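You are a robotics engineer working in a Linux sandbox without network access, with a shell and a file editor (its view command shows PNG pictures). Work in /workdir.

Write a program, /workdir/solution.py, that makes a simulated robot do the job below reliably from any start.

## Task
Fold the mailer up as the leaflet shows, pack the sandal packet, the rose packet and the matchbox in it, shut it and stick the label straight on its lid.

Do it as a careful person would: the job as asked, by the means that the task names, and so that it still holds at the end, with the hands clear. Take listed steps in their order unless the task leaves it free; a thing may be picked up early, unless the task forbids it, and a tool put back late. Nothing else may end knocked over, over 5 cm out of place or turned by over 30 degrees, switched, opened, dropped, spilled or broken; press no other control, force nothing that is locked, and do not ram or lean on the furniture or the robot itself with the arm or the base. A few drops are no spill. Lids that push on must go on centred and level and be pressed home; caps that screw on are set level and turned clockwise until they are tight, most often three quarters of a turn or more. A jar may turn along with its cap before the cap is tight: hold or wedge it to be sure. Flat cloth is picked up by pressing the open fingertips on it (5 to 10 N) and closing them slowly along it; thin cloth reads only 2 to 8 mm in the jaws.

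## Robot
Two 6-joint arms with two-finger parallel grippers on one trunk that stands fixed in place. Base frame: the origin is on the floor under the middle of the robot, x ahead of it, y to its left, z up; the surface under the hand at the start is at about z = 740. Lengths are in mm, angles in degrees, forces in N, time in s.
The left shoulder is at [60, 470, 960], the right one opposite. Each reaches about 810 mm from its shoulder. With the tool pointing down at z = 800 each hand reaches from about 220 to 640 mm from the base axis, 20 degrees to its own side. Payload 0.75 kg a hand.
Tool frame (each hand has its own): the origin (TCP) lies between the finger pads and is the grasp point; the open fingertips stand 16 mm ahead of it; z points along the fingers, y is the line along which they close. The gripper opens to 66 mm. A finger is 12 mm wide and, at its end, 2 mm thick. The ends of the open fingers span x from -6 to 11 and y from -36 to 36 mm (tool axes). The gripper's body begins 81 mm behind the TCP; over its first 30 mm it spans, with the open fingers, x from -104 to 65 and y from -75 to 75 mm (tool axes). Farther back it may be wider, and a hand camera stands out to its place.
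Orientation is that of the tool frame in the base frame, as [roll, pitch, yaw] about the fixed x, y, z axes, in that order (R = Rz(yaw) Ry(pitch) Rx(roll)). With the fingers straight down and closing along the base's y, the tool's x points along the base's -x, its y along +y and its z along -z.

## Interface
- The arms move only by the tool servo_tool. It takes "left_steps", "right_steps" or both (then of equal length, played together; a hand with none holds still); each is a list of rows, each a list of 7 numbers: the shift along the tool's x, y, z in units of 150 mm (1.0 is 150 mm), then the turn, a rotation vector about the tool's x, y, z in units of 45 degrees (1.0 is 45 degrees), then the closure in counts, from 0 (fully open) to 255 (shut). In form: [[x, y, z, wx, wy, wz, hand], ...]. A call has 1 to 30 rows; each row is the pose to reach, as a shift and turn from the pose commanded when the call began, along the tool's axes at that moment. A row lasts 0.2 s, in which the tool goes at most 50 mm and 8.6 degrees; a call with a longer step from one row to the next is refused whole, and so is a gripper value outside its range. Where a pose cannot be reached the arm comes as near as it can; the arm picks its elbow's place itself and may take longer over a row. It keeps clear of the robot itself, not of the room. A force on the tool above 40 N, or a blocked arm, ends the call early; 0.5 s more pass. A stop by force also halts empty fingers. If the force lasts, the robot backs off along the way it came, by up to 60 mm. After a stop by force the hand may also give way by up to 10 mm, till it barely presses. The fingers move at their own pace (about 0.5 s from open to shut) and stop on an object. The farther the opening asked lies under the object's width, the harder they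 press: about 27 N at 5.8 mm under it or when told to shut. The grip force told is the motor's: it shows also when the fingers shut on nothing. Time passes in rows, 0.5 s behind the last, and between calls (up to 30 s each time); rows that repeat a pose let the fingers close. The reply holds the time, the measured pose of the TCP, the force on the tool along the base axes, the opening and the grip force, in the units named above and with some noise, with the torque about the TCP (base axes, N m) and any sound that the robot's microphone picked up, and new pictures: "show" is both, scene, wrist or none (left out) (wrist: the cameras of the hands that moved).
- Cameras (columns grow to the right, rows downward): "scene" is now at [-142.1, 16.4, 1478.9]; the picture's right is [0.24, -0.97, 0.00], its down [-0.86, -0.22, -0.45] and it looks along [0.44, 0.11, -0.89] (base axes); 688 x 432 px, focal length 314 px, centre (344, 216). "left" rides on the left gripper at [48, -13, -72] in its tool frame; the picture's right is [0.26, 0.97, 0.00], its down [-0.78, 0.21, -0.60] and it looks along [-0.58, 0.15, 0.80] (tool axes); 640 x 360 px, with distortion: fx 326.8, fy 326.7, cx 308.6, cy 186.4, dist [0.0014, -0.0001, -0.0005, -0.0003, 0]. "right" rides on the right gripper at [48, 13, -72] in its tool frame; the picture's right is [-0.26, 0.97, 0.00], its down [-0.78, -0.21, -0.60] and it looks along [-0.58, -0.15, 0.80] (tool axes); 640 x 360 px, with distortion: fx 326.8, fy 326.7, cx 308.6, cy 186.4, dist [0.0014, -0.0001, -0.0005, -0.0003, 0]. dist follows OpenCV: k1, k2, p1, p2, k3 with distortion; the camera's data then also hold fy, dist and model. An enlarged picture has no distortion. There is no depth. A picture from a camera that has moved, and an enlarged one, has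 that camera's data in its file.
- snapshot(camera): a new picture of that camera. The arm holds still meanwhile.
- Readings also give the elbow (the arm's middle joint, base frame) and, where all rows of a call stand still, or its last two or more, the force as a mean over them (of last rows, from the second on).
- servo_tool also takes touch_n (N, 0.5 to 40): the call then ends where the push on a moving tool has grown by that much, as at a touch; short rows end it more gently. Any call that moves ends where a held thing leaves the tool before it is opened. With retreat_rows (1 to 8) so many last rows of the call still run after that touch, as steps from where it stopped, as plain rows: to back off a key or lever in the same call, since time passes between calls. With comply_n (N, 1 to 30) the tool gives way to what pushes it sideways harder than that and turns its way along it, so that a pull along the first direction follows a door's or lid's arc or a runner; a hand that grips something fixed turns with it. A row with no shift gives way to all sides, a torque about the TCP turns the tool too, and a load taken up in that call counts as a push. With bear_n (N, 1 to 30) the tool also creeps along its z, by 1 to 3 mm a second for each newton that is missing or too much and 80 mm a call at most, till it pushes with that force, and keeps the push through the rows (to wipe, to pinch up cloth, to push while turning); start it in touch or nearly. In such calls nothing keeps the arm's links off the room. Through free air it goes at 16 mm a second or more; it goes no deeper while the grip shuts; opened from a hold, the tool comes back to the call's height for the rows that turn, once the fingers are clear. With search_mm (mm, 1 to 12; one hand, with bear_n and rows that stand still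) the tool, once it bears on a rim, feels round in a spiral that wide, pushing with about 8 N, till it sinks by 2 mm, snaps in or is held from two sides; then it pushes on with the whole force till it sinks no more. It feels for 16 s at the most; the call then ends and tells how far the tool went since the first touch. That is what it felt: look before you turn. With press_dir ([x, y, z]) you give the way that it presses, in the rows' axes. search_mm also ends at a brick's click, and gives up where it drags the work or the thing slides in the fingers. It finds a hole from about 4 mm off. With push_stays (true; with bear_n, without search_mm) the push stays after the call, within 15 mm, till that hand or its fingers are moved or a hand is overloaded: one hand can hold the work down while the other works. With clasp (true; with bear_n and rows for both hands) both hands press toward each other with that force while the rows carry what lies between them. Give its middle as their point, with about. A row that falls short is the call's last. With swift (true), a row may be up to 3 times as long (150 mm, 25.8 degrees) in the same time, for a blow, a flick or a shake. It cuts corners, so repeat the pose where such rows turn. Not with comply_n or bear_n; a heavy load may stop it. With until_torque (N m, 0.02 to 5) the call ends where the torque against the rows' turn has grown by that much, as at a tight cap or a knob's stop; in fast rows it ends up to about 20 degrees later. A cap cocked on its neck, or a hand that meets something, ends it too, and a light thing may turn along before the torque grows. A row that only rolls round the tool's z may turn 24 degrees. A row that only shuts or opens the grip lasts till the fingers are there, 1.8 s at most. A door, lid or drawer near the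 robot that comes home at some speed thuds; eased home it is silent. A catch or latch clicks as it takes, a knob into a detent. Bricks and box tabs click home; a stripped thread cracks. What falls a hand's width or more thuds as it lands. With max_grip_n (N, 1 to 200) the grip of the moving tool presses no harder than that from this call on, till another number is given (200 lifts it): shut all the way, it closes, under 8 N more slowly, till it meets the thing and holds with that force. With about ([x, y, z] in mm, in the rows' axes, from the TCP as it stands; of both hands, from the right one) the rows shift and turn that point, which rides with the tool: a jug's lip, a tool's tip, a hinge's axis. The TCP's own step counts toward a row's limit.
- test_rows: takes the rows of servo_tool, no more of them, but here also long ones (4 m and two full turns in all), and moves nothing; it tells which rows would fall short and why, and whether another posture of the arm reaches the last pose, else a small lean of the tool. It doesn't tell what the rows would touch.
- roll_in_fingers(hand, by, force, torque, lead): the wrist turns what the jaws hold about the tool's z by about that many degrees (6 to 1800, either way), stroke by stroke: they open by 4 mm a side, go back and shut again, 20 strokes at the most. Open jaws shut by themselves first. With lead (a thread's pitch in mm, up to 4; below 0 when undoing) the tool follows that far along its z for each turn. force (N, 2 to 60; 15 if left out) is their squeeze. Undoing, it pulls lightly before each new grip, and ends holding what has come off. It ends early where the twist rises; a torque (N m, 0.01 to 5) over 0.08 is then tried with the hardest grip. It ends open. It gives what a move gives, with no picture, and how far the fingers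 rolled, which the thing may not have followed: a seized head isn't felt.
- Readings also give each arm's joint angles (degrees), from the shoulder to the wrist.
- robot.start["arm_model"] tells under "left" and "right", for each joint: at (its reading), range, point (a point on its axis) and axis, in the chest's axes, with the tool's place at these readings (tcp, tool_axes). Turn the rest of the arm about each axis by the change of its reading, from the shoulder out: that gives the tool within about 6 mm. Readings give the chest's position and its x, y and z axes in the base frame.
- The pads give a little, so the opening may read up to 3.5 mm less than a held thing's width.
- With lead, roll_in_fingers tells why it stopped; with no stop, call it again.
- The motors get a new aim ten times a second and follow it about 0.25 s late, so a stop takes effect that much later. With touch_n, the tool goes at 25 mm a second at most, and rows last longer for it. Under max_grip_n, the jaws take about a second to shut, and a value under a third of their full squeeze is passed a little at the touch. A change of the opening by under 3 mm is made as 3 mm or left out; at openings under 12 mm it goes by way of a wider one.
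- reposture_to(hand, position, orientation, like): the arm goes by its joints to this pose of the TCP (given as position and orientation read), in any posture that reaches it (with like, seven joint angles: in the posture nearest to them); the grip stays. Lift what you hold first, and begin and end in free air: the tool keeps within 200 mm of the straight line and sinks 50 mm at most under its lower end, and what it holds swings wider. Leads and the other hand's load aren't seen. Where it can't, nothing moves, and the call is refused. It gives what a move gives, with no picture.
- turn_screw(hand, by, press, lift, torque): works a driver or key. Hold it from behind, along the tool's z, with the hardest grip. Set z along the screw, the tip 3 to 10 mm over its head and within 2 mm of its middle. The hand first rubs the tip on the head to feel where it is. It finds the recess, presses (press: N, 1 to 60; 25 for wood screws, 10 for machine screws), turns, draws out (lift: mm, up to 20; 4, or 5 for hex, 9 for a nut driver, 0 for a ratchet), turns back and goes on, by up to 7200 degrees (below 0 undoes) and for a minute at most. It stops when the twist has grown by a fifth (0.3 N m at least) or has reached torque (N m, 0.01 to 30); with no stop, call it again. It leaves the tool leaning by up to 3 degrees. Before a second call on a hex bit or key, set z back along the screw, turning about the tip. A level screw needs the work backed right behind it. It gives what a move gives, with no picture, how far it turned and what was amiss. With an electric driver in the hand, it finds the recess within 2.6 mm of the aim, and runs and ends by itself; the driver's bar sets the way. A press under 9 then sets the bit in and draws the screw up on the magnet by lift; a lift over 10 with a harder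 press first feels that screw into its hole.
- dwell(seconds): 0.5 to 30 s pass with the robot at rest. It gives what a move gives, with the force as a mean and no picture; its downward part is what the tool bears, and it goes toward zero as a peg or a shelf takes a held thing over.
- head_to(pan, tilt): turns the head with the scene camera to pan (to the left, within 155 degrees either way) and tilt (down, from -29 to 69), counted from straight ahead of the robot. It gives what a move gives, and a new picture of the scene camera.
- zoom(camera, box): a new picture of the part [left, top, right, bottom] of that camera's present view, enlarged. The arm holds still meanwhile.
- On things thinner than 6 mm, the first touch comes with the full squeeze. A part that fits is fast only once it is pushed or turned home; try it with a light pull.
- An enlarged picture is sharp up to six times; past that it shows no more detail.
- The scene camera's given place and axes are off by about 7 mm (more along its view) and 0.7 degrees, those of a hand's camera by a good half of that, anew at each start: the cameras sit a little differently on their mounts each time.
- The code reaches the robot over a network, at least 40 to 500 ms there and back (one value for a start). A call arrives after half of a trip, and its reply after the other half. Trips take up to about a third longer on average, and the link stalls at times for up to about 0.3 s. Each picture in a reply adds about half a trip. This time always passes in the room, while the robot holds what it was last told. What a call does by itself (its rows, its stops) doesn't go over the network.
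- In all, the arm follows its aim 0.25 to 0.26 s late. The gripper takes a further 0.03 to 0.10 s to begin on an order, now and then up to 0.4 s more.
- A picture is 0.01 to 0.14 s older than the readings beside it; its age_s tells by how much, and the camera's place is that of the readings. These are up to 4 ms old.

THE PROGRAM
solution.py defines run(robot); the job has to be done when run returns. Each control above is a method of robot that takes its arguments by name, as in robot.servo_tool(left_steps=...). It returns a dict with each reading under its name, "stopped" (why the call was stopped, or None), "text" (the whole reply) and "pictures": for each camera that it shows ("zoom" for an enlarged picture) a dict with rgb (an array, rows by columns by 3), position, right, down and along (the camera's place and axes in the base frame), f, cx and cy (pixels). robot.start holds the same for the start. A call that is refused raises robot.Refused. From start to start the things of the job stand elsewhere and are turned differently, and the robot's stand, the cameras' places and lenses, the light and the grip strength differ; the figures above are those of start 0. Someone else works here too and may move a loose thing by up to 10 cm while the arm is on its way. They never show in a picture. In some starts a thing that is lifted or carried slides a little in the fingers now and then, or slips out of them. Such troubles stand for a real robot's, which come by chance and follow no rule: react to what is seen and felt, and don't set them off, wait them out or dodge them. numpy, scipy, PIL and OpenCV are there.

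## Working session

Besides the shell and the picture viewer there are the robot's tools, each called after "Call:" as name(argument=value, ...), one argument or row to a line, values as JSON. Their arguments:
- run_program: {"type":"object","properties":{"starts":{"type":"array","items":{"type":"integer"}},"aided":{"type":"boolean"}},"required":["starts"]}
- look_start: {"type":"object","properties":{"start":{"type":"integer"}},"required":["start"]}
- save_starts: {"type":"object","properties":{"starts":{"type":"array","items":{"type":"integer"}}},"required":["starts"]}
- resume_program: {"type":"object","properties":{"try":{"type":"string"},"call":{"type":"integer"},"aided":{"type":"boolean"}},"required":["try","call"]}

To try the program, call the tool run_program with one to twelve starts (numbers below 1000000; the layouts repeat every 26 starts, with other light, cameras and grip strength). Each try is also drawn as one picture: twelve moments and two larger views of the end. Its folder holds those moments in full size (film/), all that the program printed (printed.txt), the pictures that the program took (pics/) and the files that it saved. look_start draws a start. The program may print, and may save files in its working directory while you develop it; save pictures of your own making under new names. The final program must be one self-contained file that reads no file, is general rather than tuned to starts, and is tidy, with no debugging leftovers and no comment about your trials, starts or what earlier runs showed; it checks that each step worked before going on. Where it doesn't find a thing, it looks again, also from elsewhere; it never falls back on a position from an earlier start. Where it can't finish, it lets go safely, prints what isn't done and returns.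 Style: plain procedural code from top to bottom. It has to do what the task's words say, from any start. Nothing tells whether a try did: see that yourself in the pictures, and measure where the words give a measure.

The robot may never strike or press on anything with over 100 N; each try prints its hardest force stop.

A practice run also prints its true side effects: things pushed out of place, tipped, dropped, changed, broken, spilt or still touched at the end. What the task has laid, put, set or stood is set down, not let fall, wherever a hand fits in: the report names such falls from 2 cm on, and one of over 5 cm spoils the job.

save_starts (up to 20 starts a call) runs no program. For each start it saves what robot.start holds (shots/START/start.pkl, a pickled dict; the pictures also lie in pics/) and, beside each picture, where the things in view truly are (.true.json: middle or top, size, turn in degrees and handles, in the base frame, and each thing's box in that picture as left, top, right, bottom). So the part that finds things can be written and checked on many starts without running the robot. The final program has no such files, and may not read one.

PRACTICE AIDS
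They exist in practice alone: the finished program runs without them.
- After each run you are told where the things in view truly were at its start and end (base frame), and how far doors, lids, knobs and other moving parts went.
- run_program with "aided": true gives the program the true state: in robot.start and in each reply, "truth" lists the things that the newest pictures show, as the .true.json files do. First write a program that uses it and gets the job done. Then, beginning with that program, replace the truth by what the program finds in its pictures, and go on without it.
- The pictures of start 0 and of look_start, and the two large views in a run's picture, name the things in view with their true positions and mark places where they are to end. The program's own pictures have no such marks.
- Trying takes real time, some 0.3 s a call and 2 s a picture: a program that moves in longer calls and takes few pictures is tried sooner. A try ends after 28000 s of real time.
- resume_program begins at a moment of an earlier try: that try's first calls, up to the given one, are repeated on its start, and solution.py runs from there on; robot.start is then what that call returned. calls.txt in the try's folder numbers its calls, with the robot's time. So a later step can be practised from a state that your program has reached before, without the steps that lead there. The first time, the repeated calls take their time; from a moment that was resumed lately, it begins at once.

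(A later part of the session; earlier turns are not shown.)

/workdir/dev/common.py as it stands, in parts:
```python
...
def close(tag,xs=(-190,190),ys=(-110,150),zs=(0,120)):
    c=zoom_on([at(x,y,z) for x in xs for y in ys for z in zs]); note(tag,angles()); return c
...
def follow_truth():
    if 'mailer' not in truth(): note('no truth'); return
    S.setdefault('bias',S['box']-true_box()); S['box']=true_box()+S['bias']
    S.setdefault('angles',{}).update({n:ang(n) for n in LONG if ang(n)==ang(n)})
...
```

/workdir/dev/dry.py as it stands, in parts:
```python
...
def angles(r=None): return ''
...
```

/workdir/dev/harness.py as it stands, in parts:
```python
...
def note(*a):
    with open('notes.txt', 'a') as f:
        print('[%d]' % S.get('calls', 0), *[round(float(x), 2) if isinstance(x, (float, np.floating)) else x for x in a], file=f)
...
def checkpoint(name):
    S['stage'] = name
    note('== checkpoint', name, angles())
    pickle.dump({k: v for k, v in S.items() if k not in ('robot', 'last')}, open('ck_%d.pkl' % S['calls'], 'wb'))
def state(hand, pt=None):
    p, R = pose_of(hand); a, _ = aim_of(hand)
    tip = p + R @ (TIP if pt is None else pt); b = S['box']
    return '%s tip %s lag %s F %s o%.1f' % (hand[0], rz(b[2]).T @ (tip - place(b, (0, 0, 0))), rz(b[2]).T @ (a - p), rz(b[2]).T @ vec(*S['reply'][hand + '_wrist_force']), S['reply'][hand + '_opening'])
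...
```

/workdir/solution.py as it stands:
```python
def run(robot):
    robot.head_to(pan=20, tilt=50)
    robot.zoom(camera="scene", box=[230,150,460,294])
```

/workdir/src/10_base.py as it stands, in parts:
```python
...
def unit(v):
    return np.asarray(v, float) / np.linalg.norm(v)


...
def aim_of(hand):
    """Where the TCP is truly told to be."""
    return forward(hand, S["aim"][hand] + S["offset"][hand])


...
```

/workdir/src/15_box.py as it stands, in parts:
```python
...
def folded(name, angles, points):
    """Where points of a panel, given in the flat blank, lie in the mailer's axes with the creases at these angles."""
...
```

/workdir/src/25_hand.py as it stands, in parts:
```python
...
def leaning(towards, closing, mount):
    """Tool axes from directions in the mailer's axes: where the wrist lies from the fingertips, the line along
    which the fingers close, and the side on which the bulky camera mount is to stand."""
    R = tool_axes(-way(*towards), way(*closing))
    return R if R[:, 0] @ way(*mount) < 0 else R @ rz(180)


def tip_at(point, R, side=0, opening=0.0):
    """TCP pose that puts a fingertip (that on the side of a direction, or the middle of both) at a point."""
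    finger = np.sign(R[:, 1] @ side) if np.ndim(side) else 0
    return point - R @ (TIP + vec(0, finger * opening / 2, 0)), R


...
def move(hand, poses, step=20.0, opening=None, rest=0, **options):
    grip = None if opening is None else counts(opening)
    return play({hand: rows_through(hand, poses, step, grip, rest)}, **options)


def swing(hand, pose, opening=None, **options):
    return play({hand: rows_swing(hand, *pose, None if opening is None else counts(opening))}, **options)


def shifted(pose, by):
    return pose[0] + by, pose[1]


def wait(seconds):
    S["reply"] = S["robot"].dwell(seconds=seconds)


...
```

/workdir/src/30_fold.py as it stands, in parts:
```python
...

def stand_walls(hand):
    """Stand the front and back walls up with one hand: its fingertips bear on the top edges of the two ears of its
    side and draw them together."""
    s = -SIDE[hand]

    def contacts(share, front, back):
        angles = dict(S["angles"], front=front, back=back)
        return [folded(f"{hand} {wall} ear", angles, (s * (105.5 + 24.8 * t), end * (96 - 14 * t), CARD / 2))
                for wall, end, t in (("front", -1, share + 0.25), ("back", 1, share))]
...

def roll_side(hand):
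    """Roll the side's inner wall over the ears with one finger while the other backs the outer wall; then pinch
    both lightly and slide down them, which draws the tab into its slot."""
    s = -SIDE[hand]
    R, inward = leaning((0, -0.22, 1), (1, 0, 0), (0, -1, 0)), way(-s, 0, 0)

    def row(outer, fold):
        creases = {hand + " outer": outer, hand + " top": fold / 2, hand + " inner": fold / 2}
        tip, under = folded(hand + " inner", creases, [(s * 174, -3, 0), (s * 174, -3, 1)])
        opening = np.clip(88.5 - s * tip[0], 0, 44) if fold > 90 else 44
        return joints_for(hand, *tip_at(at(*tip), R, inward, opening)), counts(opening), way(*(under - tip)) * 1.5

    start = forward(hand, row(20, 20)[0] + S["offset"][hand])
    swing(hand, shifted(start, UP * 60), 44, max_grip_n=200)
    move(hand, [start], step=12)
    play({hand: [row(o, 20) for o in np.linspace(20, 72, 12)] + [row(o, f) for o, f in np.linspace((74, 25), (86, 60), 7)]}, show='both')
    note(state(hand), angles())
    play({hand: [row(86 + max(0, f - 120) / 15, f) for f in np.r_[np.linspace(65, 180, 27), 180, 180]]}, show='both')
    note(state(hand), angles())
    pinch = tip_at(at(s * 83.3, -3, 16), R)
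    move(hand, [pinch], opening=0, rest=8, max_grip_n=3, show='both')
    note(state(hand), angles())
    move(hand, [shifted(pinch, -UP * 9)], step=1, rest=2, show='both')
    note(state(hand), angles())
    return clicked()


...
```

```bash
cd /workdir && cat src/20_see.py; cat dev/harness.py dev/common.py dev/build.py dev/e8.py dev/e16.py dev/e17.py
```

```text
# ---------------------------------------------------------------- the flat blank

HALF_OUTLINE = [(11.2, -99), (83.3, -99), (83.3, -97.5), (105.5, -96), (130.3, -82), (130.3, -57), (127, -53.3),
                (133.8, -52), (133.8, -49.4), (184.9, -46.3), (184.9, -9.5), (187.8, -9), (187.8, 9), (184.9, 9.5),
                (184.9, 46.3), (133.8, 49.4), (133.8, 52), (127, 53.3), (130.3, 57), (130.3, 82), (105.5, 96),
                (83.3, 97.5), (80.3, 98.9), (90.7, 102.9), (100.8, 112.3), (109.5, 125.6), (117.5, 143), (117.5, 180.5),
                (78, 194), (78, 198), (73, 198), (73, 223), (71.6, 232.4), (65.3, 239.3), (55, 241.3)]
OUTLINE = np.array(HALF_OUTLINE + [(-x, y) for x, y in HALF_OUTLINE[::-1]] + [(-9, -92), (-4, -88.5), (4, -88.5), (9, -92)])


def edge_samples(polygon, step=4.0, shortest=9.0):
    """Points along an anticlockwise polygon, and the outward normals there."""
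    points, normals = [], []
    for a, b in zip(polygon, np.roll(polygon, -1, 0)):
        length = np.linalg.norm(b - a)
        if length >= shortest:
            d = (b - a) / length
            for t in np.linspace(3, length - 3, max(2, int(length / step))):
                points.append([*(a + d * t), 0])
                normals.append([d[1], -d[0], 0])
    return np.array(points), np.array(normals)


def warmth(rgb):
    """Red less blue, and that as a share of the brightness: high on card, below zero on the table."""
    im = cv2.GaussianBlur(rgb.astype(np.float32), (0, 0), 0.7)
    red = im[..., 0] - im[..., 2]
    return red, red / (im.sum(2) + 20)


def sample(image, uv):
    return map_coordinates(image, [uv[..., 1], uv[..., 0]], order=1, cval=np.nan)


def from_above(cam, x_range, y_range, pitch, height):
    """The picture laid on a level plane: rows run along the base's y, columns along its x."""
    x, y = np.meshgrid(np.arange(*x_range, pitch), np.arange(*y_range, pitch))
    uv = project(cam, np.stack([x, y, x * 0 + height], -1)).astype(np.float32)
    return cv2.remap(cam["rgb"], uv[..., 0], uv[..., 1], cv2.INTER_LINEAR)


def search_blank(cam):
    """Rough pose of the flat blank, and how well the picture bears it out (0 to 1)."""
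    pitch, x0, y0, size = 4.0, 60, -460, 66
    share = warmth(from_above(cam, (x0, 800), (y0, 560), pitch, TABLE + CARD))[1]
    votes = ((share > 0.09) & (share < 0.36)).astype(np.float32) - (share < -0.02)
    best = (-1, None)
    for yaw in range(-180, 180, 3):
        shape = np.zeros((2 * size + 1, 2 * size + 1), np.uint8)
        corners = OUTLINE @ rz(yaw)[:2, :2].T / pitch + size
        cv2.fillPoly(shape, [np.round(corners * 16).astype(np.int32)], 1, shift=4)
        band = cv2.dilate(shape, np.ones((9, 9), np.uint8)) - shape
        kernel = (shape / shape.sum() - band / band.sum()).astype(np.float32) / 2
        _, score, _, (u, v) = cv2.minMaxLoc(cv2.filter2D(votes, -1, kernel, borderType=cv2.BORDER_CONSTANT))
        if score > best[0]:
            best = (score, vec(x0 + u * pitch, y0 + v * pitch, yaw))
    return best[1], best[0]


def picture_normals(cam, points, along, outward):
    """Pixels of points on edges, and the edges' outward normals in the picture."""
    uv = project(cam, points)
    t = project(cam, points + along * 0.1) - uv
    n = np.column_stack([t[:, 1], -t[:, 0]]) / np.linalg.norm(t, axis=1)[:, None]
    return uv, n * np.sign(((project(cam, points + outward * 0.1) - uv) * n).sum(1))[:, None]


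def strongest(steps, offsets):
    """For each row of edge strengths, the offset of its peak and the peak's height."""
    top = steps.max(1, keepdims=True)
    near = abs(np.arange(steps.shape[1])[None] - steps.argmax(1)[:, None]) < 5
    weight = np.clip(steps - 0.6 * top, 0, None) * near
    return (weight * offsets).sum(1) / (weight.sum(1) + 1e-9), top[:, 0]


def card_edges(images, uv, normals, reach):
    """Where card gives way to table along each normal, within reach pixels."""
    offsets = np.arange(-reach - 3, reach + 3.01, 0.5)
    line = uv[:, None] + offsets[None, :, None] * normals[:, None]
    red, share = sample(images[0], line), sample(images[1], line)
    crossing = (share[:, :-12] > 0.06) & (share[:, 12:] < -0.02)
    shift, strength = strongest(np.nan_to_num(np.where(crossing, red[:, 4:-8] - red[:, 8:-4], 0)), offsets[6:-6])
    return uv + shift[:, None] * normals, strength > 5


def fit_to_blank(cam, pose, reaches=(30, 16, 8, 4, 3)):
    """The camera, moved till the flat blank at pose fits its picture; None if it does not fit."""
    images = warmth(cam["rgb"])
    local, outward = edge_samples(OUTLINE)
    outward = outward @ rz(pose[2]).T
    for reach in reaches:
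        points = place(pose, local)
        points[:, 2] += np.where(((cam["p"] - points) * outward).sum(1) > 0, 0.4, CARD)
        uv, normals = picture_normals(cam, points, np.cross(outward, UP), outward)
        found, ok = card_edges(images, uv, normals, reach)
        if ok.sum() < 60:
            return None

        def misfit(x):
            return np.r_[((project(nudged(cam, x), points[ok]) - found[ok]) * normals[ok]).sum(1), x * 0.02]

        fit = least_squares(misfit, np.zeros(6), loss="cauchy", f_scale=max(0.5, reach / 6))
        cam = nudged(cam, fit.x)
    return dict(cam, support=int(ok.sum())) if np.median(abs(fit.fun)) < 0.45 and ok.sum() > 80 else None


def zoom_on(points, margin=12):
    """An enlarged scene picture that holds all the points, with the scene camera's corrected pose."""
    wide = S["scene"]
    height, width = wide["rgb"].shape[:2]
    uv = project(wide, np.asarray(points))
    low, high = uv.min(0) - margin, uv.max(0) + margin
    half = np.minimum(max((high[0] - low[0]) / width, (high[1] - low[1]) / height, 1 / 6), 1) * vec(width, height) / 2
    middle = np.clip((low + high) / 2, half, vec(width, height) - half)
    box = [int(round(x)) for x in (*(middle - half), *(middle + half))]
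    return dict(camera_of(S["robot"].zoom(camera="scene", box=box)["pictures"]["zoom"]), p=wide["p"], R=wide["R"])


def blank_pose_seen(cam, pose):
    """The flat blank's pose near a rough one, with the camera's pose taken as right; None if it does not fit."""
    fitted = fit_to_blank(cam, pose)
    if fitted is None:
        return None
    corners = place(pose, np.c_[OUTLINE, np.full(len(OUTLINE), CARD)])
    uv = project(fitted, corners)
    fit = least_squares(lambda x: (project(cam, place(x, np.c_[OUTLINE, np.full(len(OUTLINE), CARD)])) - uv).ravel(), pose)
    return fit.x


# ---------------------------------------------------------------- calibration

def finger_edges(opening):
    """Points on the fingers' outlines as a hand camera sees them (tool axes), with directions along and outward."""
    near, far = vec(7.6, opening / 2, 16), vec(-2.3, opening / 2, 16)
    back = near + vec(0, 2.3, 0)
    lines = [(near, far, vec(0, -0.5, 1), np.linspace(0.2, 0.8, 6)),
             (far, far + vec(-0.353, 0.096, -1) * 35, vec(-1, -1, 0), np.linspace(0.1, 1, 10)),
             (back, back + vec(0.198, 0.443, -1) * 35, vec(1, 1, 0), np.linspace(0.1, 1, 10))]
    rows = [np.array([a + (b - a) * t, unit(b - a), out]) * vec(1, side, 1)
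            for side in (1, -1) for a, b, out, ts in lines for t in ts]
    return np.array(rows).transpose(1, 0, 2)


def find_fingers(mounted, pictures, opening):
    """The fingers' outline in the pictures of a hand camera whose pose is given in the tool's axes."""
    points, along, outward = finger_edges(opening)
    bright = cv2.GaussianBlur(np.mean([rgb.max(2) for rgb in pictures], 0).astype(np.float32), (0, 0), 0.7)
    level = np.log(bright + 25)

    def contrast(shift):
        uv, n = picture_normals(nudged(mounted, np.r_[shift, 0, 0, 0]), points, along, outward)
        return np.nanmean(np.clip(sample(level, uv + 4 * n) - sample(level, uv - 4 * n), -0.4, 0.4))

    grid = np.arange(-12, 12.1, 2)
    shift = max((vec(x, y, z) for x in grid for y in grid for z in (-9, -6, -3, 0, 3, 6, 9)), key=contrast)
    for reach in (10, 6, 3):
        uv, n = picture_normals(nudged(mounted, np.r_[shift, 0, 0, 0]), points, along, outward)
        offsets = np.arange(-reach - 1, reach + 1.01, 0.5)
        line = np.nan_to_num(sample(bright, uv[:, None] + offsets[None, :, None] * n[:, None]))
        found = uv + strongest(line[:, 2:] - line[:, :-2], offsets[1:-1])[0][:, None] * n
        shift = least_squares(lambda x: ((project(nudged(mounted, np.r_[x, 0, 0, 0]), points) - found) * n).sum(1),
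                              shift, loss="cauchy", f_scale=reach / 6).x
    return points, found, n


def viewing_poses(hand, target):
    """Poses from which a hand's camera sees the target, with the wrist bent and rolled in many ways."""
    side = SIDE[hand]
    out = unit((target - shoulder(hand)) * vec(1, 1, 0))
    across = np.cross(UP, out) * side
    poses = []
    for lean, sideways, roll in ((5, 0, -40), (25, 20, -110), (15, -28, 30), (35, -10, 100), (45, 10, 150), (0, 15, 60)):
        along = unit(-UP + out * np.tan(np.radians(lean)) + across * np.tan(np.radians(sideways)))
        R = tool_axes(along, across * side) @ rz(-roll * side)
        look = R @ vec(-0.58, 0.15 * side, 0.80)
        p = target - unit(look - UP * 0.35) * 290 - R @ vec(48, -13 * side, -72)
        p = np.clip(p, vec(270, -200, 890), vec(500, 250, 1000))
        for _ in range(30):
            if reachable(hand, p, R) and joints_for(hand, p, R)[2] > 40:
                poses.append((p, R))
                break
            p = p - out * 10
    return poses


def survey(hand, blank):
    """Look at the flat blank from several poses; each view tells where the hand's camera truly was."""
    views, pictures = [], []
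    for p, R in viewing_poses(hand, place(blank, (0, 50, 0))):
        if play({hand: rows_swing(hand, p, R, OPEN, rest=3)}, show="wrist"):
            continue
        reply = S["reply"]
        told = camera_of(reply["pictures"][hand])
        tcp, axes = read_pose(reply, hand)
        mounted = dict(told, p=axes.T @ (told["p"] - tcp), R=axes.T @ told["R"])
        pictures.append(told["rgb"])
        for twist in (0, -4, 4):
            fitted = fit_to_blank(nudged(told, np.r_[0, 0, 0, axes[:, 2] * twist]), blank)
            if fitted is not None:
                views.append((read_joints(reply, hand), fitted))
                break
    play({hand: rows_swing(hand, *parked(hand))})
    if len(views) < 4:
        return None
    return dict(views=views, mounted=mounted, fingers=find_fingers(mounted, pictures, reply[hand + "_opening"]))


def solve_calibration(surveys, blank):
    """Joint offsets and camera mounts of both arms, and the blank's true pose, that explain all the views."""
    spread = np.r_[np.tile([1.5, 0.4, 0.4, 3, 2, 5, 4, 4, 4, 0.4, 0.4, 0.4], 2), 15, 15, 2]

    def misfit(x):
        errors = [x / spread * 0.6]
        shift = rz(x[26])
        for k, hand in enumerate(HANDS):
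            own = x[12 * k:12 * k + 12]
            mounted = nudged(surveys[hand]["mounted"], own[6:])
            for q, seen in surveys[hand]["views"]:
                p, R = forward(hand, q + own[:6])
                axes = shift @ seen["R"] @ mounted["R"].T
                centre = shift @ (seen["p"] - place(blank, (0, 0, 0))) + place(blank, (0, 0, 0)) + vec(x[24], x[25], 0)
                errors.append(np.r_[centre - axes @ mounted["p"] - p, turn_of(axes @ R.T) * 4])
            points, found, normals = surveys[hand]["fingers"]
            errors.append(((project(mounted, points) - found) * normals).sum(1))
        return np.concatenate(errors)

    fit = least_squares(misfit, np.zeros(27))
    fit = least_squares(misfit, fit.x, loss="soft_l1", f_scale=0.7)
    for k, hand in enumerate(HANDS):
        S["offset"][hand] = fit.x[12 * k:12 * k + 6]
        S["mount"][hand] = nudged(surveys[hand]["mounted"], fit.x[12 * k + 6:12 * k + 12])
    return blank + fit.x[24:], float(np.sqrt(np.mean(fit.fun**2)))


def find_blank():
    """Find the flat blank in the scene picture."""
    for _ in range(3):
        cam = zoom_on([(x, y, TABLE) for x in (200, 680) for y in (-300, 400)], margin=0)
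        rough, score = search_blank(cam)
        if score > 0.45:
            cam = zoom_on(place(rough, np.c_[OUTLINE, OUTLINE[:, 0] * 0]))
            pose = blank_pose_seen(cam, rough)
            if pose is not None:
                return pose, cam
    raise Failed("the flat mailer was not found")


def calibrate():
    """Use the flat blank as a target to learn where the fingers and the cameras truly are."""
    play({hand: rows_swing(hand, *parked(hand), OPEN) for hand in HANDS})
    S["scene"] = camera_of(S["robot"].head_to(pan=2, tilt=50)["pictures"]["scene"])
    S["mount"] = {}
    blank, cam = find_blank()
    for _ in range(4):
        surveys = {hand: survey(hand, blank) for hand in HANDS}
        before, (blank, cam) = blank, find_blank()
        if None in surveys.values() or np.abs(wrap(blank - before)).max() > 1.0:
            continue
        true_blank, error = solve_calibration(surveys, blank)
        fitted = fit_to_blank(cam, true_blank, (60, 30, 16, 8, 4, 3))
        note("calibrated", [len(s["views"]) for s in surveys.values()], error, true_blank, S["offset"])
        if error < 1.2 and fitted is not None:
            S["scene"].update(p=fitted["p"], R=fitted["R"])
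            S["box"] = true_blank
            return
    raise Failed("the arms could not be calibrated on the blank")


# ================= dev harness
import pickle, os, copy, time, traceback
np.set_printoptions(precision=1, suppress=True, linewidth=200)
LOG = []
def note(*a):
    with open('notes.txt', 'a') as f:
        print('[%d]' % S.get('calls', 0), *[round(float(x), 2) if isinstance(x, (float, np.floating)) else x for x in a], file=f)
SHORT = {'front wall':'F','back wall':'B','left front ear':'eLF','right front ear':'eRF','left back ear':'eLB','right back ear':'eRB','left outer wall':'oL','right outer wall':'oR','left wall top':'tL','right wall top':'tR','left inner wall':'iL','right inner wall':'iR','lid':'lid','tuck flap':'tuck','left lid wing':'wL','right lid wing':'wR'}
def truth(r=None):
    r = r or S.get('last') or S['reply']
    return {t['name']: t for t in r.get('truth', [])}
def angles(r=None):
    T = truth(r); m = T.get('mailer')
    return (('%s y%d t%d ' % ([int(x) for x in m['centre']], m['yaw'], m['tilt'])) if m else '') + ' '.join('%s=%d' % (v, round(T['mailer ' + k]['now'])) for k, v in SHORT.items() if 'mailer ' + k in T)
class Spy:
    def __init__(s, robot): s.r = robot; s.start = robot.start; s.Refused = robot.Refused
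    def __getattr__(s, name):
        f = getattr(s.r, name)
        def g(**k):
            try: r = f(**k)
            finally: S['calls'] = S.get('calls', 0) + 1
            S['last'] = r
            LOG.append(dict(n=S['calls'], name=name, args=k, stage=S.get('stage'), reply={a: b for a, b in r.items() if a != 'pictures'}, command=copy.deepcopy(S.get('command')), aim=copy.deepcopy(S.get('aim')), **{a: copy.deepcopy(S.get(a)) for a in ('push','grip','heading','box')}))
            if name == 'servo_tool':
                why = r['stopped'] or next((v for a, v in r.items() if 'out of reach' in a), None)
                if why and 'touch' not in why[:90]: note('  !!', why[:200])
                for a in r:
                    if 'sound' in a or 'heard' in a: note('  sound', a, r[a])
            return r
        return g
def checkpoint(name):
    S['stage'] = name
    note('== checkpoint', name, angles())
    pickle.dump({k: v for k, v in S.items() if k not in ('robot', 'last')}, open('ck_%d.pkl' % S['calls'], 'wb'))
def state(hand, pt=None):
    p, R = pose_of(hand); a, _ = aim_of(hand)
    tip = p + R @ (TIP if pt is None else pt); b = S['box']
    return '%s tip %s lag %s F %s o%.1f' % (hand[0], rz(b[2]).T @ (tip - place(b, (0, 0, 0))), rz(b[2]).T @ (a - p), rz(b[2]).T @ vec(*S['reply'][hand + '_wrist_force']), S['reply'][hand + '_opening'])
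def shot(tag='', wide=1.0):
    c = zoom_on(place(S['box'], [(x * wide, y * wide, z) for x in (-150, 150) for y in (-100, 130) for z in (0, 110)]))
    note('shot', tag, angles())
    return c
def run(robot):
    spy = Spy(robot)
    try:
        if RESUME:
            S.update(pickle.load(open(RESUME, 'rb'))); S['robot'] = spy; S['reply'] = robot.start if 'left_position' in robot.start else S['reply']
        else:
            begin(spy); S['calls'] = 0
        experiment()
    except Failed as e:
        note('FAILED', e); print('FAILED', e)
    except Exception:
        note(traceback.format_exc()); print(traceback.format_exc()[-600:])
    finally:
        pickle.dump(dict(log=LOG, S={k: v for k, v in S.items() if k not in ('robot', 'last')}), open('log.pkl', 'wb'))
LONG={'front':'front wall','back':'back wall','tuck':'tuck flap','lid':'lid',**{h+' '+a:h+' '+b for h in HANDS for a,b in (('front ear','front ear'),('back ear','back ear'),('outer','outer wall'),('top','wall top'),('inner','inner wall'),('wing','lid wing'))}}
def ang(name):
    t=truth().get('mailer '+LONG[name]); return t['now'] if t else np.nan
def close(tag,xs=(-190,190),ys=(-110,150),zs=(0,120)):
    c=zoom_on([at(x,y,z) for x in xs for y in ys for z in zs]); note(tag,angles()); return c
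def true_box():
    T=truth(); m=T['mailer']; x0=vec(m['centre'][0],m['centre'][1],m['yaw']); P=[(vec(0,0,0),vec(*m['centre']))]; A=[]
    for n,loc,ax in (('front wall',(0,-50.9,0),(-1,0,0)),('back wall',(0,50.9,0),(1,0,0)),('left outer wall',(-85.7,0,0),(0,1,0)),('right outer wall',(85.7,0,0),(0,-1,0))):
        t=T.get('mailer '+n)
        if t: P.append((vec(*loc),vec(*t['pivot']))); A.append((vec(*ax),vec(*t['axis'])))
    return least_squares(lambda x:np.concatenate([(place(x,a)-b)[:2] for a,b in P]+[(rz(x[2])@a-b)[:2]*100 for a,b in A]+[[x[2]-x0[2]]]),x0).x
def follow_truth():
    if 'mailer' not in truth(): note('no truth'); return
    S.setdefault('bias',S['box']-true_box()); S['box']=true_box()+S['bias']
    S.setdefault('angles',{}).update({n:ang(n) for n in LONG if ang(n)==ang(n)})
def mf(p): return rz(S['box'][2]).T@(p-at(0,0,0))
import sys,glob,os
# build.py exp.py [run call]
src=''.join(open(f).read() for f in sorted(glob.glob('/workdir/src/*.py')))
res=None
if len(sys.argv)>2:
    res=f'/workdir/runs/{sys.argv[2]}/ck_{sys.argv[3]}.pkl'; assert os.path.exists(res),res
open('/workdir/solution.py','w').write(src+open('/workdir/dev/harness.py').read()+open('/workdir/dev/common.py').read()+f'\nRESUME={res!r}\n'+open(sys.argv[1]).read())
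compile(open('/workdir/solution.py').read(),'s','exec')
def experiment():
    S['angles'].update(front=16)
    drag('left',vec(350,-15,-90)); park('left'); close('dragged'); follow_truth(); note(S['box']); checkpoint('placed')
    pry('left',(-35,-99),(0,-1,0),48,(1,0,0),20); follow_truth()
    pry('left',(-35,-99),(0,-1,0),48,(1,0,0),28,start=8,force=9,hold=3); follow_truth(); note(S['box']); checkpoint('front pried')
    swing('left',shifted(aim_of('left'),way(-60,0,40)))
    press_floor('right', 45, 22, (0.7, 0, 1), 36, 14)
    raise_front_wall(); let_go('right'); follow_truth(); checkpoint('grasped')
    crease_back_wall(); close('down', zs=(0, 200)); follow_truth(); checkpoint('rolled')
    S['angles'].update(front=80,back=75); S['watch']=['lid','tuck','left wing','right wing']
    press_floor('right', 45, -5, (0.7, -0.1, 1), 24, 14)
    crease_front_wall(); let_go('right'); park('right'); follow_truth(); checkpoint('walls')
    press_floor('left', -50, 0, (-0.7, -0.05, 1), 30, 14)
    fold_ears('right'); checkpoint('ears')
    pry('right',(185,-22),(1,0,0),47,(0,-1,0),28,force=8,hold=3); checkpoint('side pried')
    raise_side('right'); checkpoint('side up')
    roll_side('right'); park('right'); close('end', zs=(0, 200)); 
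def experiment():
    S['angles'].update(front=76,back=66); S['watch']=['lid','tuck','left wing','right wing']
    press_floor('right', 120, -8, (0.15, -0.05, 1), 60, 12)
    fold_ear('left','back'); fold_ear('left','front'); park('left'); close('ears'); let_go('right'); park('right'); close('ears'); follow_truth(); checkpoint('left ears')
    press_floor('left', -120, -8, (-0.15, -0.05, 1), 60, 12)
    fold_ear('right','back'); fold_ear('right','front'); close('ears'); checkpoint('ears')
def experiment():
    S['watch']=['lid','tuck','left wing','right wing']
    stand_walls('left'); close('held', zs=(0, 200)); follow_truth(); checkpoint('held')
    ok=roll_side('right'); checkpoint('rolled')
    if not ok and 'DRY' not in globals(): note(click_side('right')); return
    move('right',[side_grasp('right',16)],opening=20,rest=2,max_grip_n=15)
    leave_ears('left')
    move('right',[side_grasp('right',16)],opening=0,rest=5,max_grip_n=15)
    park('left'); close('one side',zs=(0,200)); follow_truth(); checkpoint('one side')
    pry('left',(-185,-22),(-1,0,0),47,(0,-1,0),28,force=8,hold=3); checkpoint('side pried')
    raise_side('left'); checkpoint('side up')
    ok=roll_side('left'); checkpoint('rolled')
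    if not ok: note(click_side('left'))
    for h in HANDS:
        move(h,[aim_of(h)],opening=24,rest=2,max_grip_n=200)
    for h in HANDS: move(h,[shifted(aim_of(h),way(0,-10,70))])
    park(*HANDS); close('two sides',zs=(0,200)); follow_truth(); checkpoint('two sides')
```

```bash
cd /workdir && cat dev/dry.py dev/calls.py dev/last.sh dev/mk.py dev/load.py; ls runs; ls runs/041*/ runs/041*/film
```

```text
# dry.py : run the built solution.py against a perfect fake robot; report joint limits and clearances
import sys,pickle,builtins
src=open('/workdir/solution.py').read(); exec(src)
S.update(pickle.load(open(RESUME,'rb')))
if len(sys.argv)>1: S['box']=vec(*map(float,sys.argv[1:4])); S.pop('bias',None)
def spheres(hand,q,grip):
    p,R=forward(hand,q+S['offset'][hand]); o=66*(1-grip/255); L=[]
    for s in (1,-1):
        for t in (0.25,.5,.75,1): L.append(('finger',(1,s*(o/2+8*t),16-70*t),2+14*t))
        for y in (20,55):
            for z in (-85,-110): L.append(('bar',(0,s*y,z),22))
    L+=[('d405',(-82,0,-100),28),('cam',(50,-13*SIDE[hand],-78),14)]+[('body',(0,0,z),33) for z in (-130,-170,-200)]
    return [(n,p+R@vec(*c),r) for n,c,r in L]
def boxdist(c,lo,hi): return np.linalg.norm(np.maximum(0,np.maximum(vec(*lo)-c,c-vec(*hi))))
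seen=set()
def warn(key,*a):
    import inspect
    st=[f'{f.function}:{f.lineno-src.count(chr(10),0,src.index("RESUME=")) if f.lineno>src.count(chr(10),0,src.index("RESUME=")) else f.lineno}' for f in inspect.stack()[2:] if f.function not in('<module>','move','swing')]
    k=(key,tuple(st))
    if k not in seen: seen.add(k); print('<'.join(st),key,*a)
def play(rows,show='none',**o):
    rows=paced({h:led(h,p) for h,p in rows.items()}); n=max(len(r) for r in rows.values()); worst={}
    def bad(key,v,*a):
        if key not in worst or v<worst[key][0]: worst[key]=(round(float(v),1),*a)
    for k in range(n):
        for h,path in rows.items():
            r=path[min(k,len(path)-1)]; q=r['command']
            a,b=forward(h,S['command'][h]),forward(h,q)
            if np.linalg.norm(a[0]-b[0])>49 or np.linalg.norm(turn_of(a[1].T@b[1]))>8.5: bad(h+' step',0,k)
            for name,v in r.items(): S[name][h]=v
            m=np.minimum(q-JOINT_LOW,JOINT_HIGH-q); m[2]=q[2]-20; m[4]=q[4]-6
            if m.min()<3: bad(h+' joint%d'%m.argmin(),m.min(),q.round(0))
        sp={h:spheres(h,S['aim'][h],S['grip'][h]) for h in HANDS}
        for n1,c1,r1 in sp['left']:
            for n2,c2,r2 in sp['right']:
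                d=np.linalg.norm(c1-c2)-r1-r2
                if d<12: bad('hands',d,n1,n2)
        for h in rows:
            for n1,c,r in sp[h]:
                if n1!='finger' and c[2]-r<TABLE+10: bad(h+' table',c[2]-r-TABLE,n1)
                for nm,lo,hi in (('plate',(-200,-600,0),(190,600,830)),('pots',(255,-600,0),(405,-238,785)),('feeder',(340,170,0),(640,440,820)),('feeder2',(270,230,0),(640,440,820))):
                    d=boxdist(c,lo,hi)-r
                    if d<3: bad(h+' '+nm,d,n1)
                if S.get('watch') and n1!='finger':
                    loc=mf(c)
                    for nm in S['watch']:
                        P=folded(nm,S['angles'],[(x,y,.75) for x,y in PANELS[nm][3]]); nrm=unit(np.cross(P[1]-P[0],P[-1]-P[0])); u=unit(P[1]-P[0]); v=np.cross(nrm,u)
                        e=-cv2.pointPolygonTest(np.c_[(P-P[0])@u,(P-P[0])@v].astype(np.float32),(float((loc-P[0])@u),float((loc-P[0])@v)),True)
                        d=np.hypot(max(e,0),(loc-P[0])@nrm)-r
                        if d<3: bad(h+' '+nm,d,n1)
    for k,v in worst.items(): warn(k,*v)
    fake()
def fake():
    r={'stopped':None}
    for h in HANDS:
        p,R=forward(h,S['aim'][h]); r.update({h+'_position':p,h+'_orientation':Rotation.from_matrix(R).as_euler('xyz',degrees=True),h+'_opening':66*(1-S['grip'][h]/255),h+'_grasp_force':9,h+'_wrist_force':[0,0,0]})
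    S['reply']=r
for f in 'note close checkpoint follow_truth wait calibrate shot'.split(): globals()[f]=lambda *a,**k:None
def angles(r=None): return ''
def ang(n): return np.nan
S.setdefault('angles',{}); DRY=True
fake(); experiment(); print('dry run done')
# calls.py [run] [from] [to]: per call, both tips in the mailer frame and the truth
exec(open('/workdir/dev/load.py').read()); exec(open('/workdir/dev/harness.py').read()); exec(open('/workdir/dev/common.py').read())
import os
run=sorted(os.listdir('/workdir/runs'))[-1] if len(sys.argv)<2 or sys.argv[1]=='-' else [r for r in os.listdir('/workdir/runs') if r.startswith(sys.argv[1])][0]
lo,hi=(int(sys.argv[2]),int(sys.argv[3])) if len(sys.argv)>3 else (0,9999)
np.set_printoptions(precision=0)
prev=''
for l in loadlog(run):
    r=l['reply']
    if not lo<=l['n']<=hi or 'left_position' not in r or l['name']=='zoom': continue
    S['reply']=r; S['box']=l['box']; a=angles(r); w=set(prev.split()); prev=a
    tips=' '.join('%s%s o%d'%(h[0],mf(tip_of(h)).round(),opening_of(h)) for h in HANDS if h+'_steps' in l['args'])
    print(l['n'],tips,'|',' '.join(x for x in a.split() if x not in w or '=' not in x))
#!/bin/bash
# last.sh [cols scale n kind] : print notes of the last run, tile its pictures into view/a.png
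cd /workdir; R=$(ls -d runs/* | tail -1); cut -c1-220 $R/notes.txt | sed -E "${F:-}"
Z=$(ls $R/pics/*_${4:-zoom}.png 2>/dev/null | tail -${3:-12}); [ -n "$Z" ] && python3 dev/tile.py view/a.png ${1:-3} ${2:-0.7} $Z
import sys,pickle
# mk.py run call : make a checkpoint from the log (state after that call)
run,n=sys.argv[1],int(sys.argv[2])
d=pickle.load(open(f'/workdir/runs/{run}/log.pkl','rb')); S=d['S']; L={e['n']:e for e in d['log']}
S['calls']=n
if n+1 in L:
    for k in ('command','aim','push','grip','heading','box'):
        if k in L[n+1]: S[k]=L[n+1][k]
pickle.dump(S,open(f'/workdir/runs/{run}/ck_{n}.pkl','wb'))
import glob,pickle,sys
for f in sorted(glob.glob('/workdir/src/*.py')): exec(open(f).read())
np.set_printoptions(precision=2,suppress=True,linewidth=200)
def note(*a): print(*a)
def loadlog(run):
    d=pickle.load(open(f'/workdir/runs/{run}/log.pkl','rb')); S.update(d['S']); return d['log']
def loadpic(run,name):
    import json
    f=f'/workdir/runs/{run}/pics/{name}'; c=json.load(open(f+'.json')); c['rgb']=cv2.imread(f+'.png')[:,:,::-1].copy(); return camera_of(c)
def jac(h,q):
    p,R=forward(h,q); J=np.zeros((6,6))
    for j in range(6):
        d=np.zeros(6); d[j]=.01; p2,R2=forward(h,q+d); J[:3,j]=(p2-p)/1000/np.radians(.01); J[3:,j]=turn_of(R2@R.T)/.01
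    return J
003_start9
004_start9
005_start1
005_start7
006_start7
007_start7
008_start7
009_start7
010_start7
011_start7
012_start7
013_start7
014_start7
015_start7
016_start7
017_start7
018_start7
019_start13
020_start13
021_start13
022_start13
023_start13
024_start13
025_start13
026_start13
027_start13
028_start13
029_start13
030_start13
031_start13
032_start13
033_start13
034_start13
035_start13
036_start13
037_start13
038_start13
039_start13
040_start13
041_start13
042_start13
043_start13
runs/041_start13/:
calls.txt
ck_172.pkl
ck_177.pkl
ck_184.pkl
film
film.png
log.pkl
notes.txt
pics
printed.txt
solution.py

runs/041_start13/film:
00_426s.png
01_448s.png
02_453s.png
03_460s.png
04_463s.png
05_466s.png
06_466s.png
07_468s.png
08_474s.png
09_475s.png
10_477s.png
11_495s.png
```

```bash
cd /workdir && cat runs/041_start13/notes.txt | cut -c1-260; cat runs/040_start13/notes.txt | cut -c1-260; ls runs/041_start13/pics | tail -30
```

```text
[166] r tip [80.7 -3.7 72.4] lag [-0.6  0.7  1. ] F [ 9.8 -4.9  1. ] o43.5 [348, -28, 741] y-93 t0 eLF=74 eRF=90 eLB=79 oL=1 oR=90 tL=0 tR=26 iR=31 wL=0 wR=0
[167]   !! stopped in row 29 (right hand): the held thing left the tool; the commanded pose is now the measured one
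[168] r tip [85.2  1.4 17.3] lag [0. 0. 0.] F [-0.1 -0.2 -0.9] o8.3 [348, -29, 742] y-93 t1 eLF=73 eRF=89 eLB=78 eRB=89 oL=1 oR=90 tL=0 tR=82 iR=97 wL=0
[169] r tip [85.5  0.6 17.6] lag [-2.2 -3.7 -1.6] F [ 6.5 -1.   2.5] o6.2 [348, -29, 742] y-93 t1 eLF=73 eRF=89 eLB=78 eRB=89 oL=1 oR=90 tL=0 tR=84 iR=97 wL=0
[170]   sound heard click
[170] r tip [85.4  1.6 10.7] lag [-2.1 -4.5 -3.6] F [ 5.2 -1.5  7.6] o6.6 [348, -29, 741] y-93 t0 eLF=72 eRF=90 eLB=77 eRB=90 oL=1 oR=90 tL=0 tR=87 iR=93 wL=0
[171] r tip [81.9 -2.8  8.7] lag [ 1.3 -0.1 -1.7] F [ 5.6 -2.5  3. ] o24.5 [348, -29, 741] y-93 t0 eLF=71 eRF=89 eLB=76 eRB=89 oL=1 oR=89 tL=0 tR=87 iR=92 wL=0
[172] == checkpoint rolled [348, -30, 742] y-93 t1 eLF=71 eRF=89 eLB=76 eRB=89 oL=1 oR=89 tL=0 tR=87 iR=92 wL=0
[175] 8 r tip [84.   1.1 49.4] lag [-1.4 -1.1  0.6] F [-0.2  1.1  9.9] o0.0 [349, -30, 741] y-92 t0 eLF=69 eRF=89 eLB=74 eRB=89 oL=1 oR=89 tL=0 tR=91 iR=88 wL=0
[176] 15 r tip [84.5  0.1 47. ] lag [-1.9 -0.2  3. ] F [-0.8  0.5 18.3] o0.0 [350, -31, 741] y-92 t0 eLF=68 eRF=89 eLB=73 eRB=89 oL=3 oR=90 tL=0 tR=97 iR=82 wL=-1
[177] 22 r tip [85.4 -0.1 47.4] lag [-2.8  0.   2.6] F [-5.6  4.9 18.3] o0.0 [349, -32, 741] y-92 t0 eLF=68 eRF=90 eLB=74 eRB=90 oL=2 oR=90 tL=0 tR=97 iR=82 wL=-1
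[177] False
[177] == checkpoint clicked [349, -32, 741] y-92 t0 eLF=68 eRF=90 eLB=74 eRB=90 oL=2 oR=90 tL=0 tR=97 iR=82 wL=-1
[184] one side [346, -33, 741] y-88 t0 tR=97 wR=0
[184] == checkpoint one side [346, -33, 741] y-88 t0 tR=97 wR=0
[154] {'right outer': 2.0, 'right top': 0.1, 'right inner': 0.9, 'front': 73.6, 'back': 60.2, 'left front ear': 85.0, 'left back ear': 88.1, 'left outer': 0.0, 'left top': 0.0, 'left inner': -0.0, 'right front ear': 84.3, 'right back ear': 87.4, 'lid': 0.3, 'l
[157] 0.42 l tip [-84.9   7.4  48. ] lag [-0.6  1.7  0.4] F [-1.5 -1.8  4.8] o64.8 [348, -25, 741] y-95 t0 F=76 B=60 eLF=83 eLB=88 oL=0 tL=0 iL=0 lid=0 tuck=0 wL=0
[158] 0.42 l tip [-85.4   6.2  47.8] lag [-0.1  2.8  0.6] F [-1.9  0.7 17.8] o63.7 [348, -25, 741] y-95 t0 F=75 B=62 eLF=82 eLB=88 oL=0 tL=0 iL=0 lid=0 tuck=0 wL=0
[160] [85. 85.] l tip [-86.4   0.1  41.3] lag [ 0.9  2.9 -0.3] F [-10.9  -7.5  17.6] o36.0 [348, -27, 741] y-94 t0 F=83 B=84 eLF=77 eLB=82 oL=1 tL=0 iL=0 lid=0 tuck=0 wL=1
[161] [89.  88.1] l tip [-88.1   1.   39.4] lag [ 2.5  2.3 -0.5] F [2.  7.4 9.4] o30.2 [348, -27, 743] y-94 t1 F=83 B=86 eLF=76 eLB=81 oL=1 tL=0 iL=0 lid=-1 tuck=0 wL=0
[162] [93.  90.1] l tip [-87.7   1.1  37.8] lag [ 2.1  2.8 -0.8] F [ 0.1  4.  11.4] o25.9 [348, -27, 741] y-94 t0 F=87 B=86 eLF=76 eLB=80 oL=1 tL=0 iL=0 lid=0 tuck=0 wL=0
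[163] held [348, -27, 741] y-94 t0 F=87 B=86 eLF=76 eLB=80 oL=1 tL=0 iL=0 lid=0 tuck=0 wL=0
[163] == checkpoint held [348, -27, 741] y-94 t0 F=87 B=86 eLF=76 eLB=80 oL=1 tL=0 iL=0 lid=0 tuck=0 wL=0
[166] r tip [80.5 -3.9 72.7] lag [-0.5  0.9  0.8] F [10.6 -4.8  1.1] o43.5 [348, -28, 741] y-93 t0 eLF=75 eRF=90 eLB=79 oL=1 oR=90 tL=0 tR=26 iR=31 wL=0 wR=0
[167] r tip [80.2 -1.  16.3] lag [ 0.5 -1.9 -1.1] F [-3.3  0.3  5.3] o16.3 [348, -29, 741] y-93 t0 eLF=73 eRF=89 eLB=78 eRB=89 oL=1 oR=89 tL=0 tR=100 iR=62 wL=0
[168] r tip [80.4 -1.1 16.4] lag [ 2.8 -1.7 -0.4] F [-10.4   5.4  -5.6] o16.6 [347, -29, 741] y-93 t0 eLF=73 eRF=89 eLB=78 eRB=89 oL=2 oR=89 tL=0 tR=100 iR=63 wL=0
[169] r tip [80.  -0.7 11.9] lag [ 3.1 -2.1 -4.8] F [-1.8  0.6  8.7] o17.9 [347, -29, 741] y-93 t0 eLF=73 eRF=89 eLB=77 eRB=89 oL=2 oR=89 tL=0 tR=100 iR=63 wL=0
[171] == checkpoint rolled [344, -44, 756] y-94 t10 eLF=62 eRF=90 eLB=71 eRB=90 oL=10 oR=90 tL=0 tR=91 iR=51 wL=1
[174] 8 r tip [91.3  1.6 43.1] lag [-8.3 -1.7  6.9] F [1.2 1.2 4.2] o10.7 [347, -39, 747] y-93 t4 eLF=63 eRF=89 eLB=70 eRB=89 oL=4 oR=89 tL=0 tR=101 iR=61 wL=-1
[175] 15 r tip [93.3 -0.9 37.1] lag [-10.1   0.6  12.8] F [0.2 1.7 4.5] o10.9 [345, -40, 744] y-93 t2 eLF=62 eRF=89 eLB=67 eRB=89 oL=4 oR=89 tL=0 tR=101 iR=61 wL=-1
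[176] 22 r tip [94.9 -3.2 32.1] lag [-11.6   2.8  17.8] F [-0.2  0.4  7.9] o11.0 [344, -40, 741] y-94 t0 eLF=60 eRF=89 eLB=64 eRB=89 oL=2 oR=89 tL=0 tR=101 iR=61 wL=-1
[176] False
[176] == checkpoint clicked [344, -40, 741] y-94 t0 eLF=60 eRF=89 eLB=64 eRB=89 oL=2 oR=89 tL=0 tR=101 iR=61 wL=-1
212_right.json
212_right.png
212_scene.json
212_scene.png
214_right.json
214_right.png
214_scene.json
214_scene.png
215_right.json
215_right.png
215_scene.json
215_scene.png
216_right.json
216_right.png
216_scene.json
216_scene.png
220_right.json
220_right.png
220_scene.json
220_scene.png
221_right.json
221_right.png
221_scene.json
221_scene.png
222_right.json
222_right.png
222_scene.json
222_scene.png
229_zoom.json
229_zoom.png
```

View /workdir/runs/041_start13/film.png

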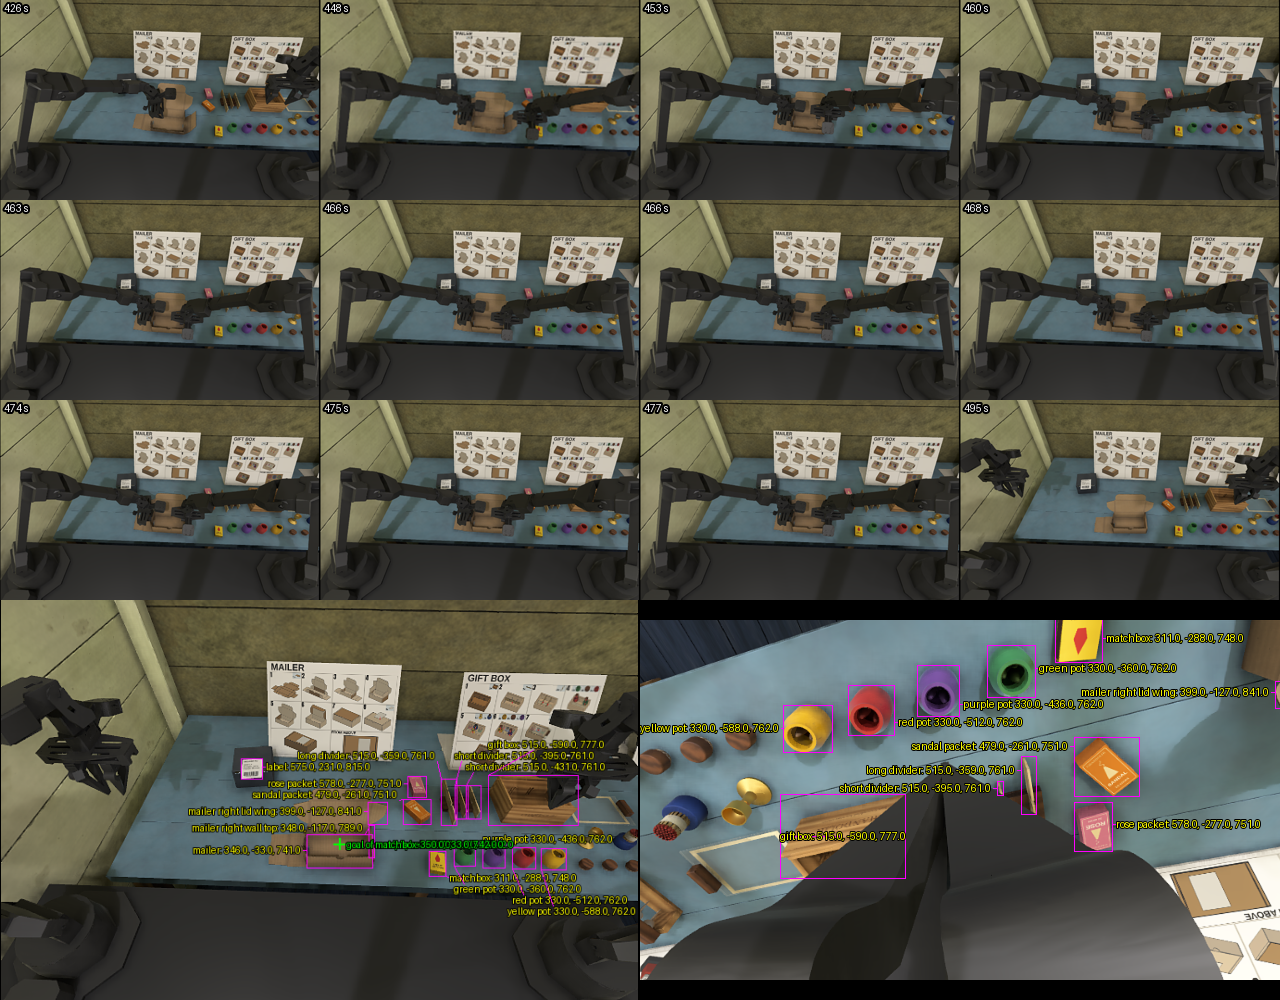

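```bash
cd /workdir && python3 - <<'E'
import re
s=open('src/30_fold.py').read()
a=s.index('def stand_walls'); b=s.index('def roll_side')
s=s[:a]+'''def other(hand):
    return HANDS[hand == "left"]


def pinch_front_wall(hand):
    """Take the front wall by its faces and stand it up."""
    s = -SIDE[hand]

    def pose(angle, up=0):
        R = leaning((0.15 * s, -cos(angle), sin(angle)), (0, sin(angle), cos(angle)), (s, 0, 0))
        return tip_at(at(25 * s, -51 - (20 + up) * cos(angle), (20 + up) * sin(angle)), R)

    start = S["angles"]["front"]
    swing(hand, pose(start + 5, 70), 30, max_grip_n=200)
    move(hand, [pose(start + 5, 35), pose(start + 5)], step=10, rest=1)
    move(hand, [pose(start + 5)], opening=0, rest=3, max_grip_n=15)
    move(hand, [pose(87), (*pose(87), -UP * 6)], step=4, rest=1)


def stand_walls(hand):
    """With the front wall held upright, draw the back wall up by one fingertip on its ear's top edge, till the
    other fingertip comes down on the front ear. The two then hold both walls."""
    s = -SIDE[hand]

    def contact(wall, angle):
        end, t = (1, 0.15) if wall == "back" else (-1, 0.5)
        return folded(f"{hand} {wall} ear", {**S["angles"], wall: angle}, (s * (105.5 + 24.8 * t), end * (96 - 14 * t), CARD / 2))

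    a, b = contact("front", 87), contact("back", 87)
    span, middle = (b - a) * (0, 1, 1), (a[0] + b[0]) / 2
    R = leaning(np.cross((1, 0, 0), unit(span)) + (0.3 * s, 0, 0), span, (-s, 0, 0))
    opening = np.linalg.norm(span) - 3

    def pose(back, push, lift=0.0):
        b = vec(middle, *contact("back", back)[1:])
        strut = unit(vec(middle, 51, 0) - b)
        return (*tip_at(at(*(b - span / 2)) + UP * lift, R), way(*strut) * push - way(0, 1, 0) * min(push, (back - start) / 30))

    start = S["angles"]["back"]
    swing(hand, shifted(pose(start, 0), way(s * 30, -15, 50)), opening, max_grip_n=200)
    move(hand, [pose(start, 0, 10)], step=10, rest=2)
    move(hand, [pose(start, 0), pose(start, 5)], step=3, rest=1, show='both')
    note(state(hand), angles())
    for angles_ in (np.linspace(start, 75, 5), np.linspace(75, 86, 5)):
        move(hand, [pose(b, 5) for b in angles_[1:]], step=3, rest=1, show='both')
        note(state(hand), angles())
    move(hand, [(*pose(87, 0)[:2], -UP * 8)], step=3, rest=2, show='both')
    note(state(hand), angles())
    S["angles"].update(front=87, back=87)


'''+s[b:]
open('src/30_fold.py','w').write(s)
E
cat > dev/e18.py <<'E'
def experiment():
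    S['watch']=['lid','tuck','left wing','right wing','right inner']
    S['angles'].update({'right outer':52,'right top':5,'right inner':10})
    pinch_front_wall('right'); note(state('right')); close('pinched', zs=(0,200)); follow_truth(); checkpoint('pinched')
    stand_walls('left'); close('held', zs=(0, 200))
    move('right',[aim_of('right')],step=4,rest=1)
    move('right',[aim_of('right')],opening=24,rest=2,max_grip_n=200)
    move('right',[shifted(aim_of('right'),way(0,-15,80))],show='both')
    close('free', zs=(0,200)); wait(10); close('free', zs=(0,200)); follow_truth(); checkpoint('held')
E
python3 dev/build.py dev/e18.py 039_start13 154 && python3 dev/dry.py
```

```text
pinch_front_wall:824<experiment:5 hands 8.4 d405 bar
pinch_front_wall:825<experiment:5 right joint5 2.1 [ 64.  35.  98. -15.  38. 169.]
pinch_front_wall:825<experiment:5 hands 11.9 d405 bar
pinch_front_wall:826<experiment:5 right joint5 2.1 [ 64.  35.  98. -15.  38. 169.]
pinch_front_wall:827<experiment:5 hands 11.9 finger cam
dry run done
```

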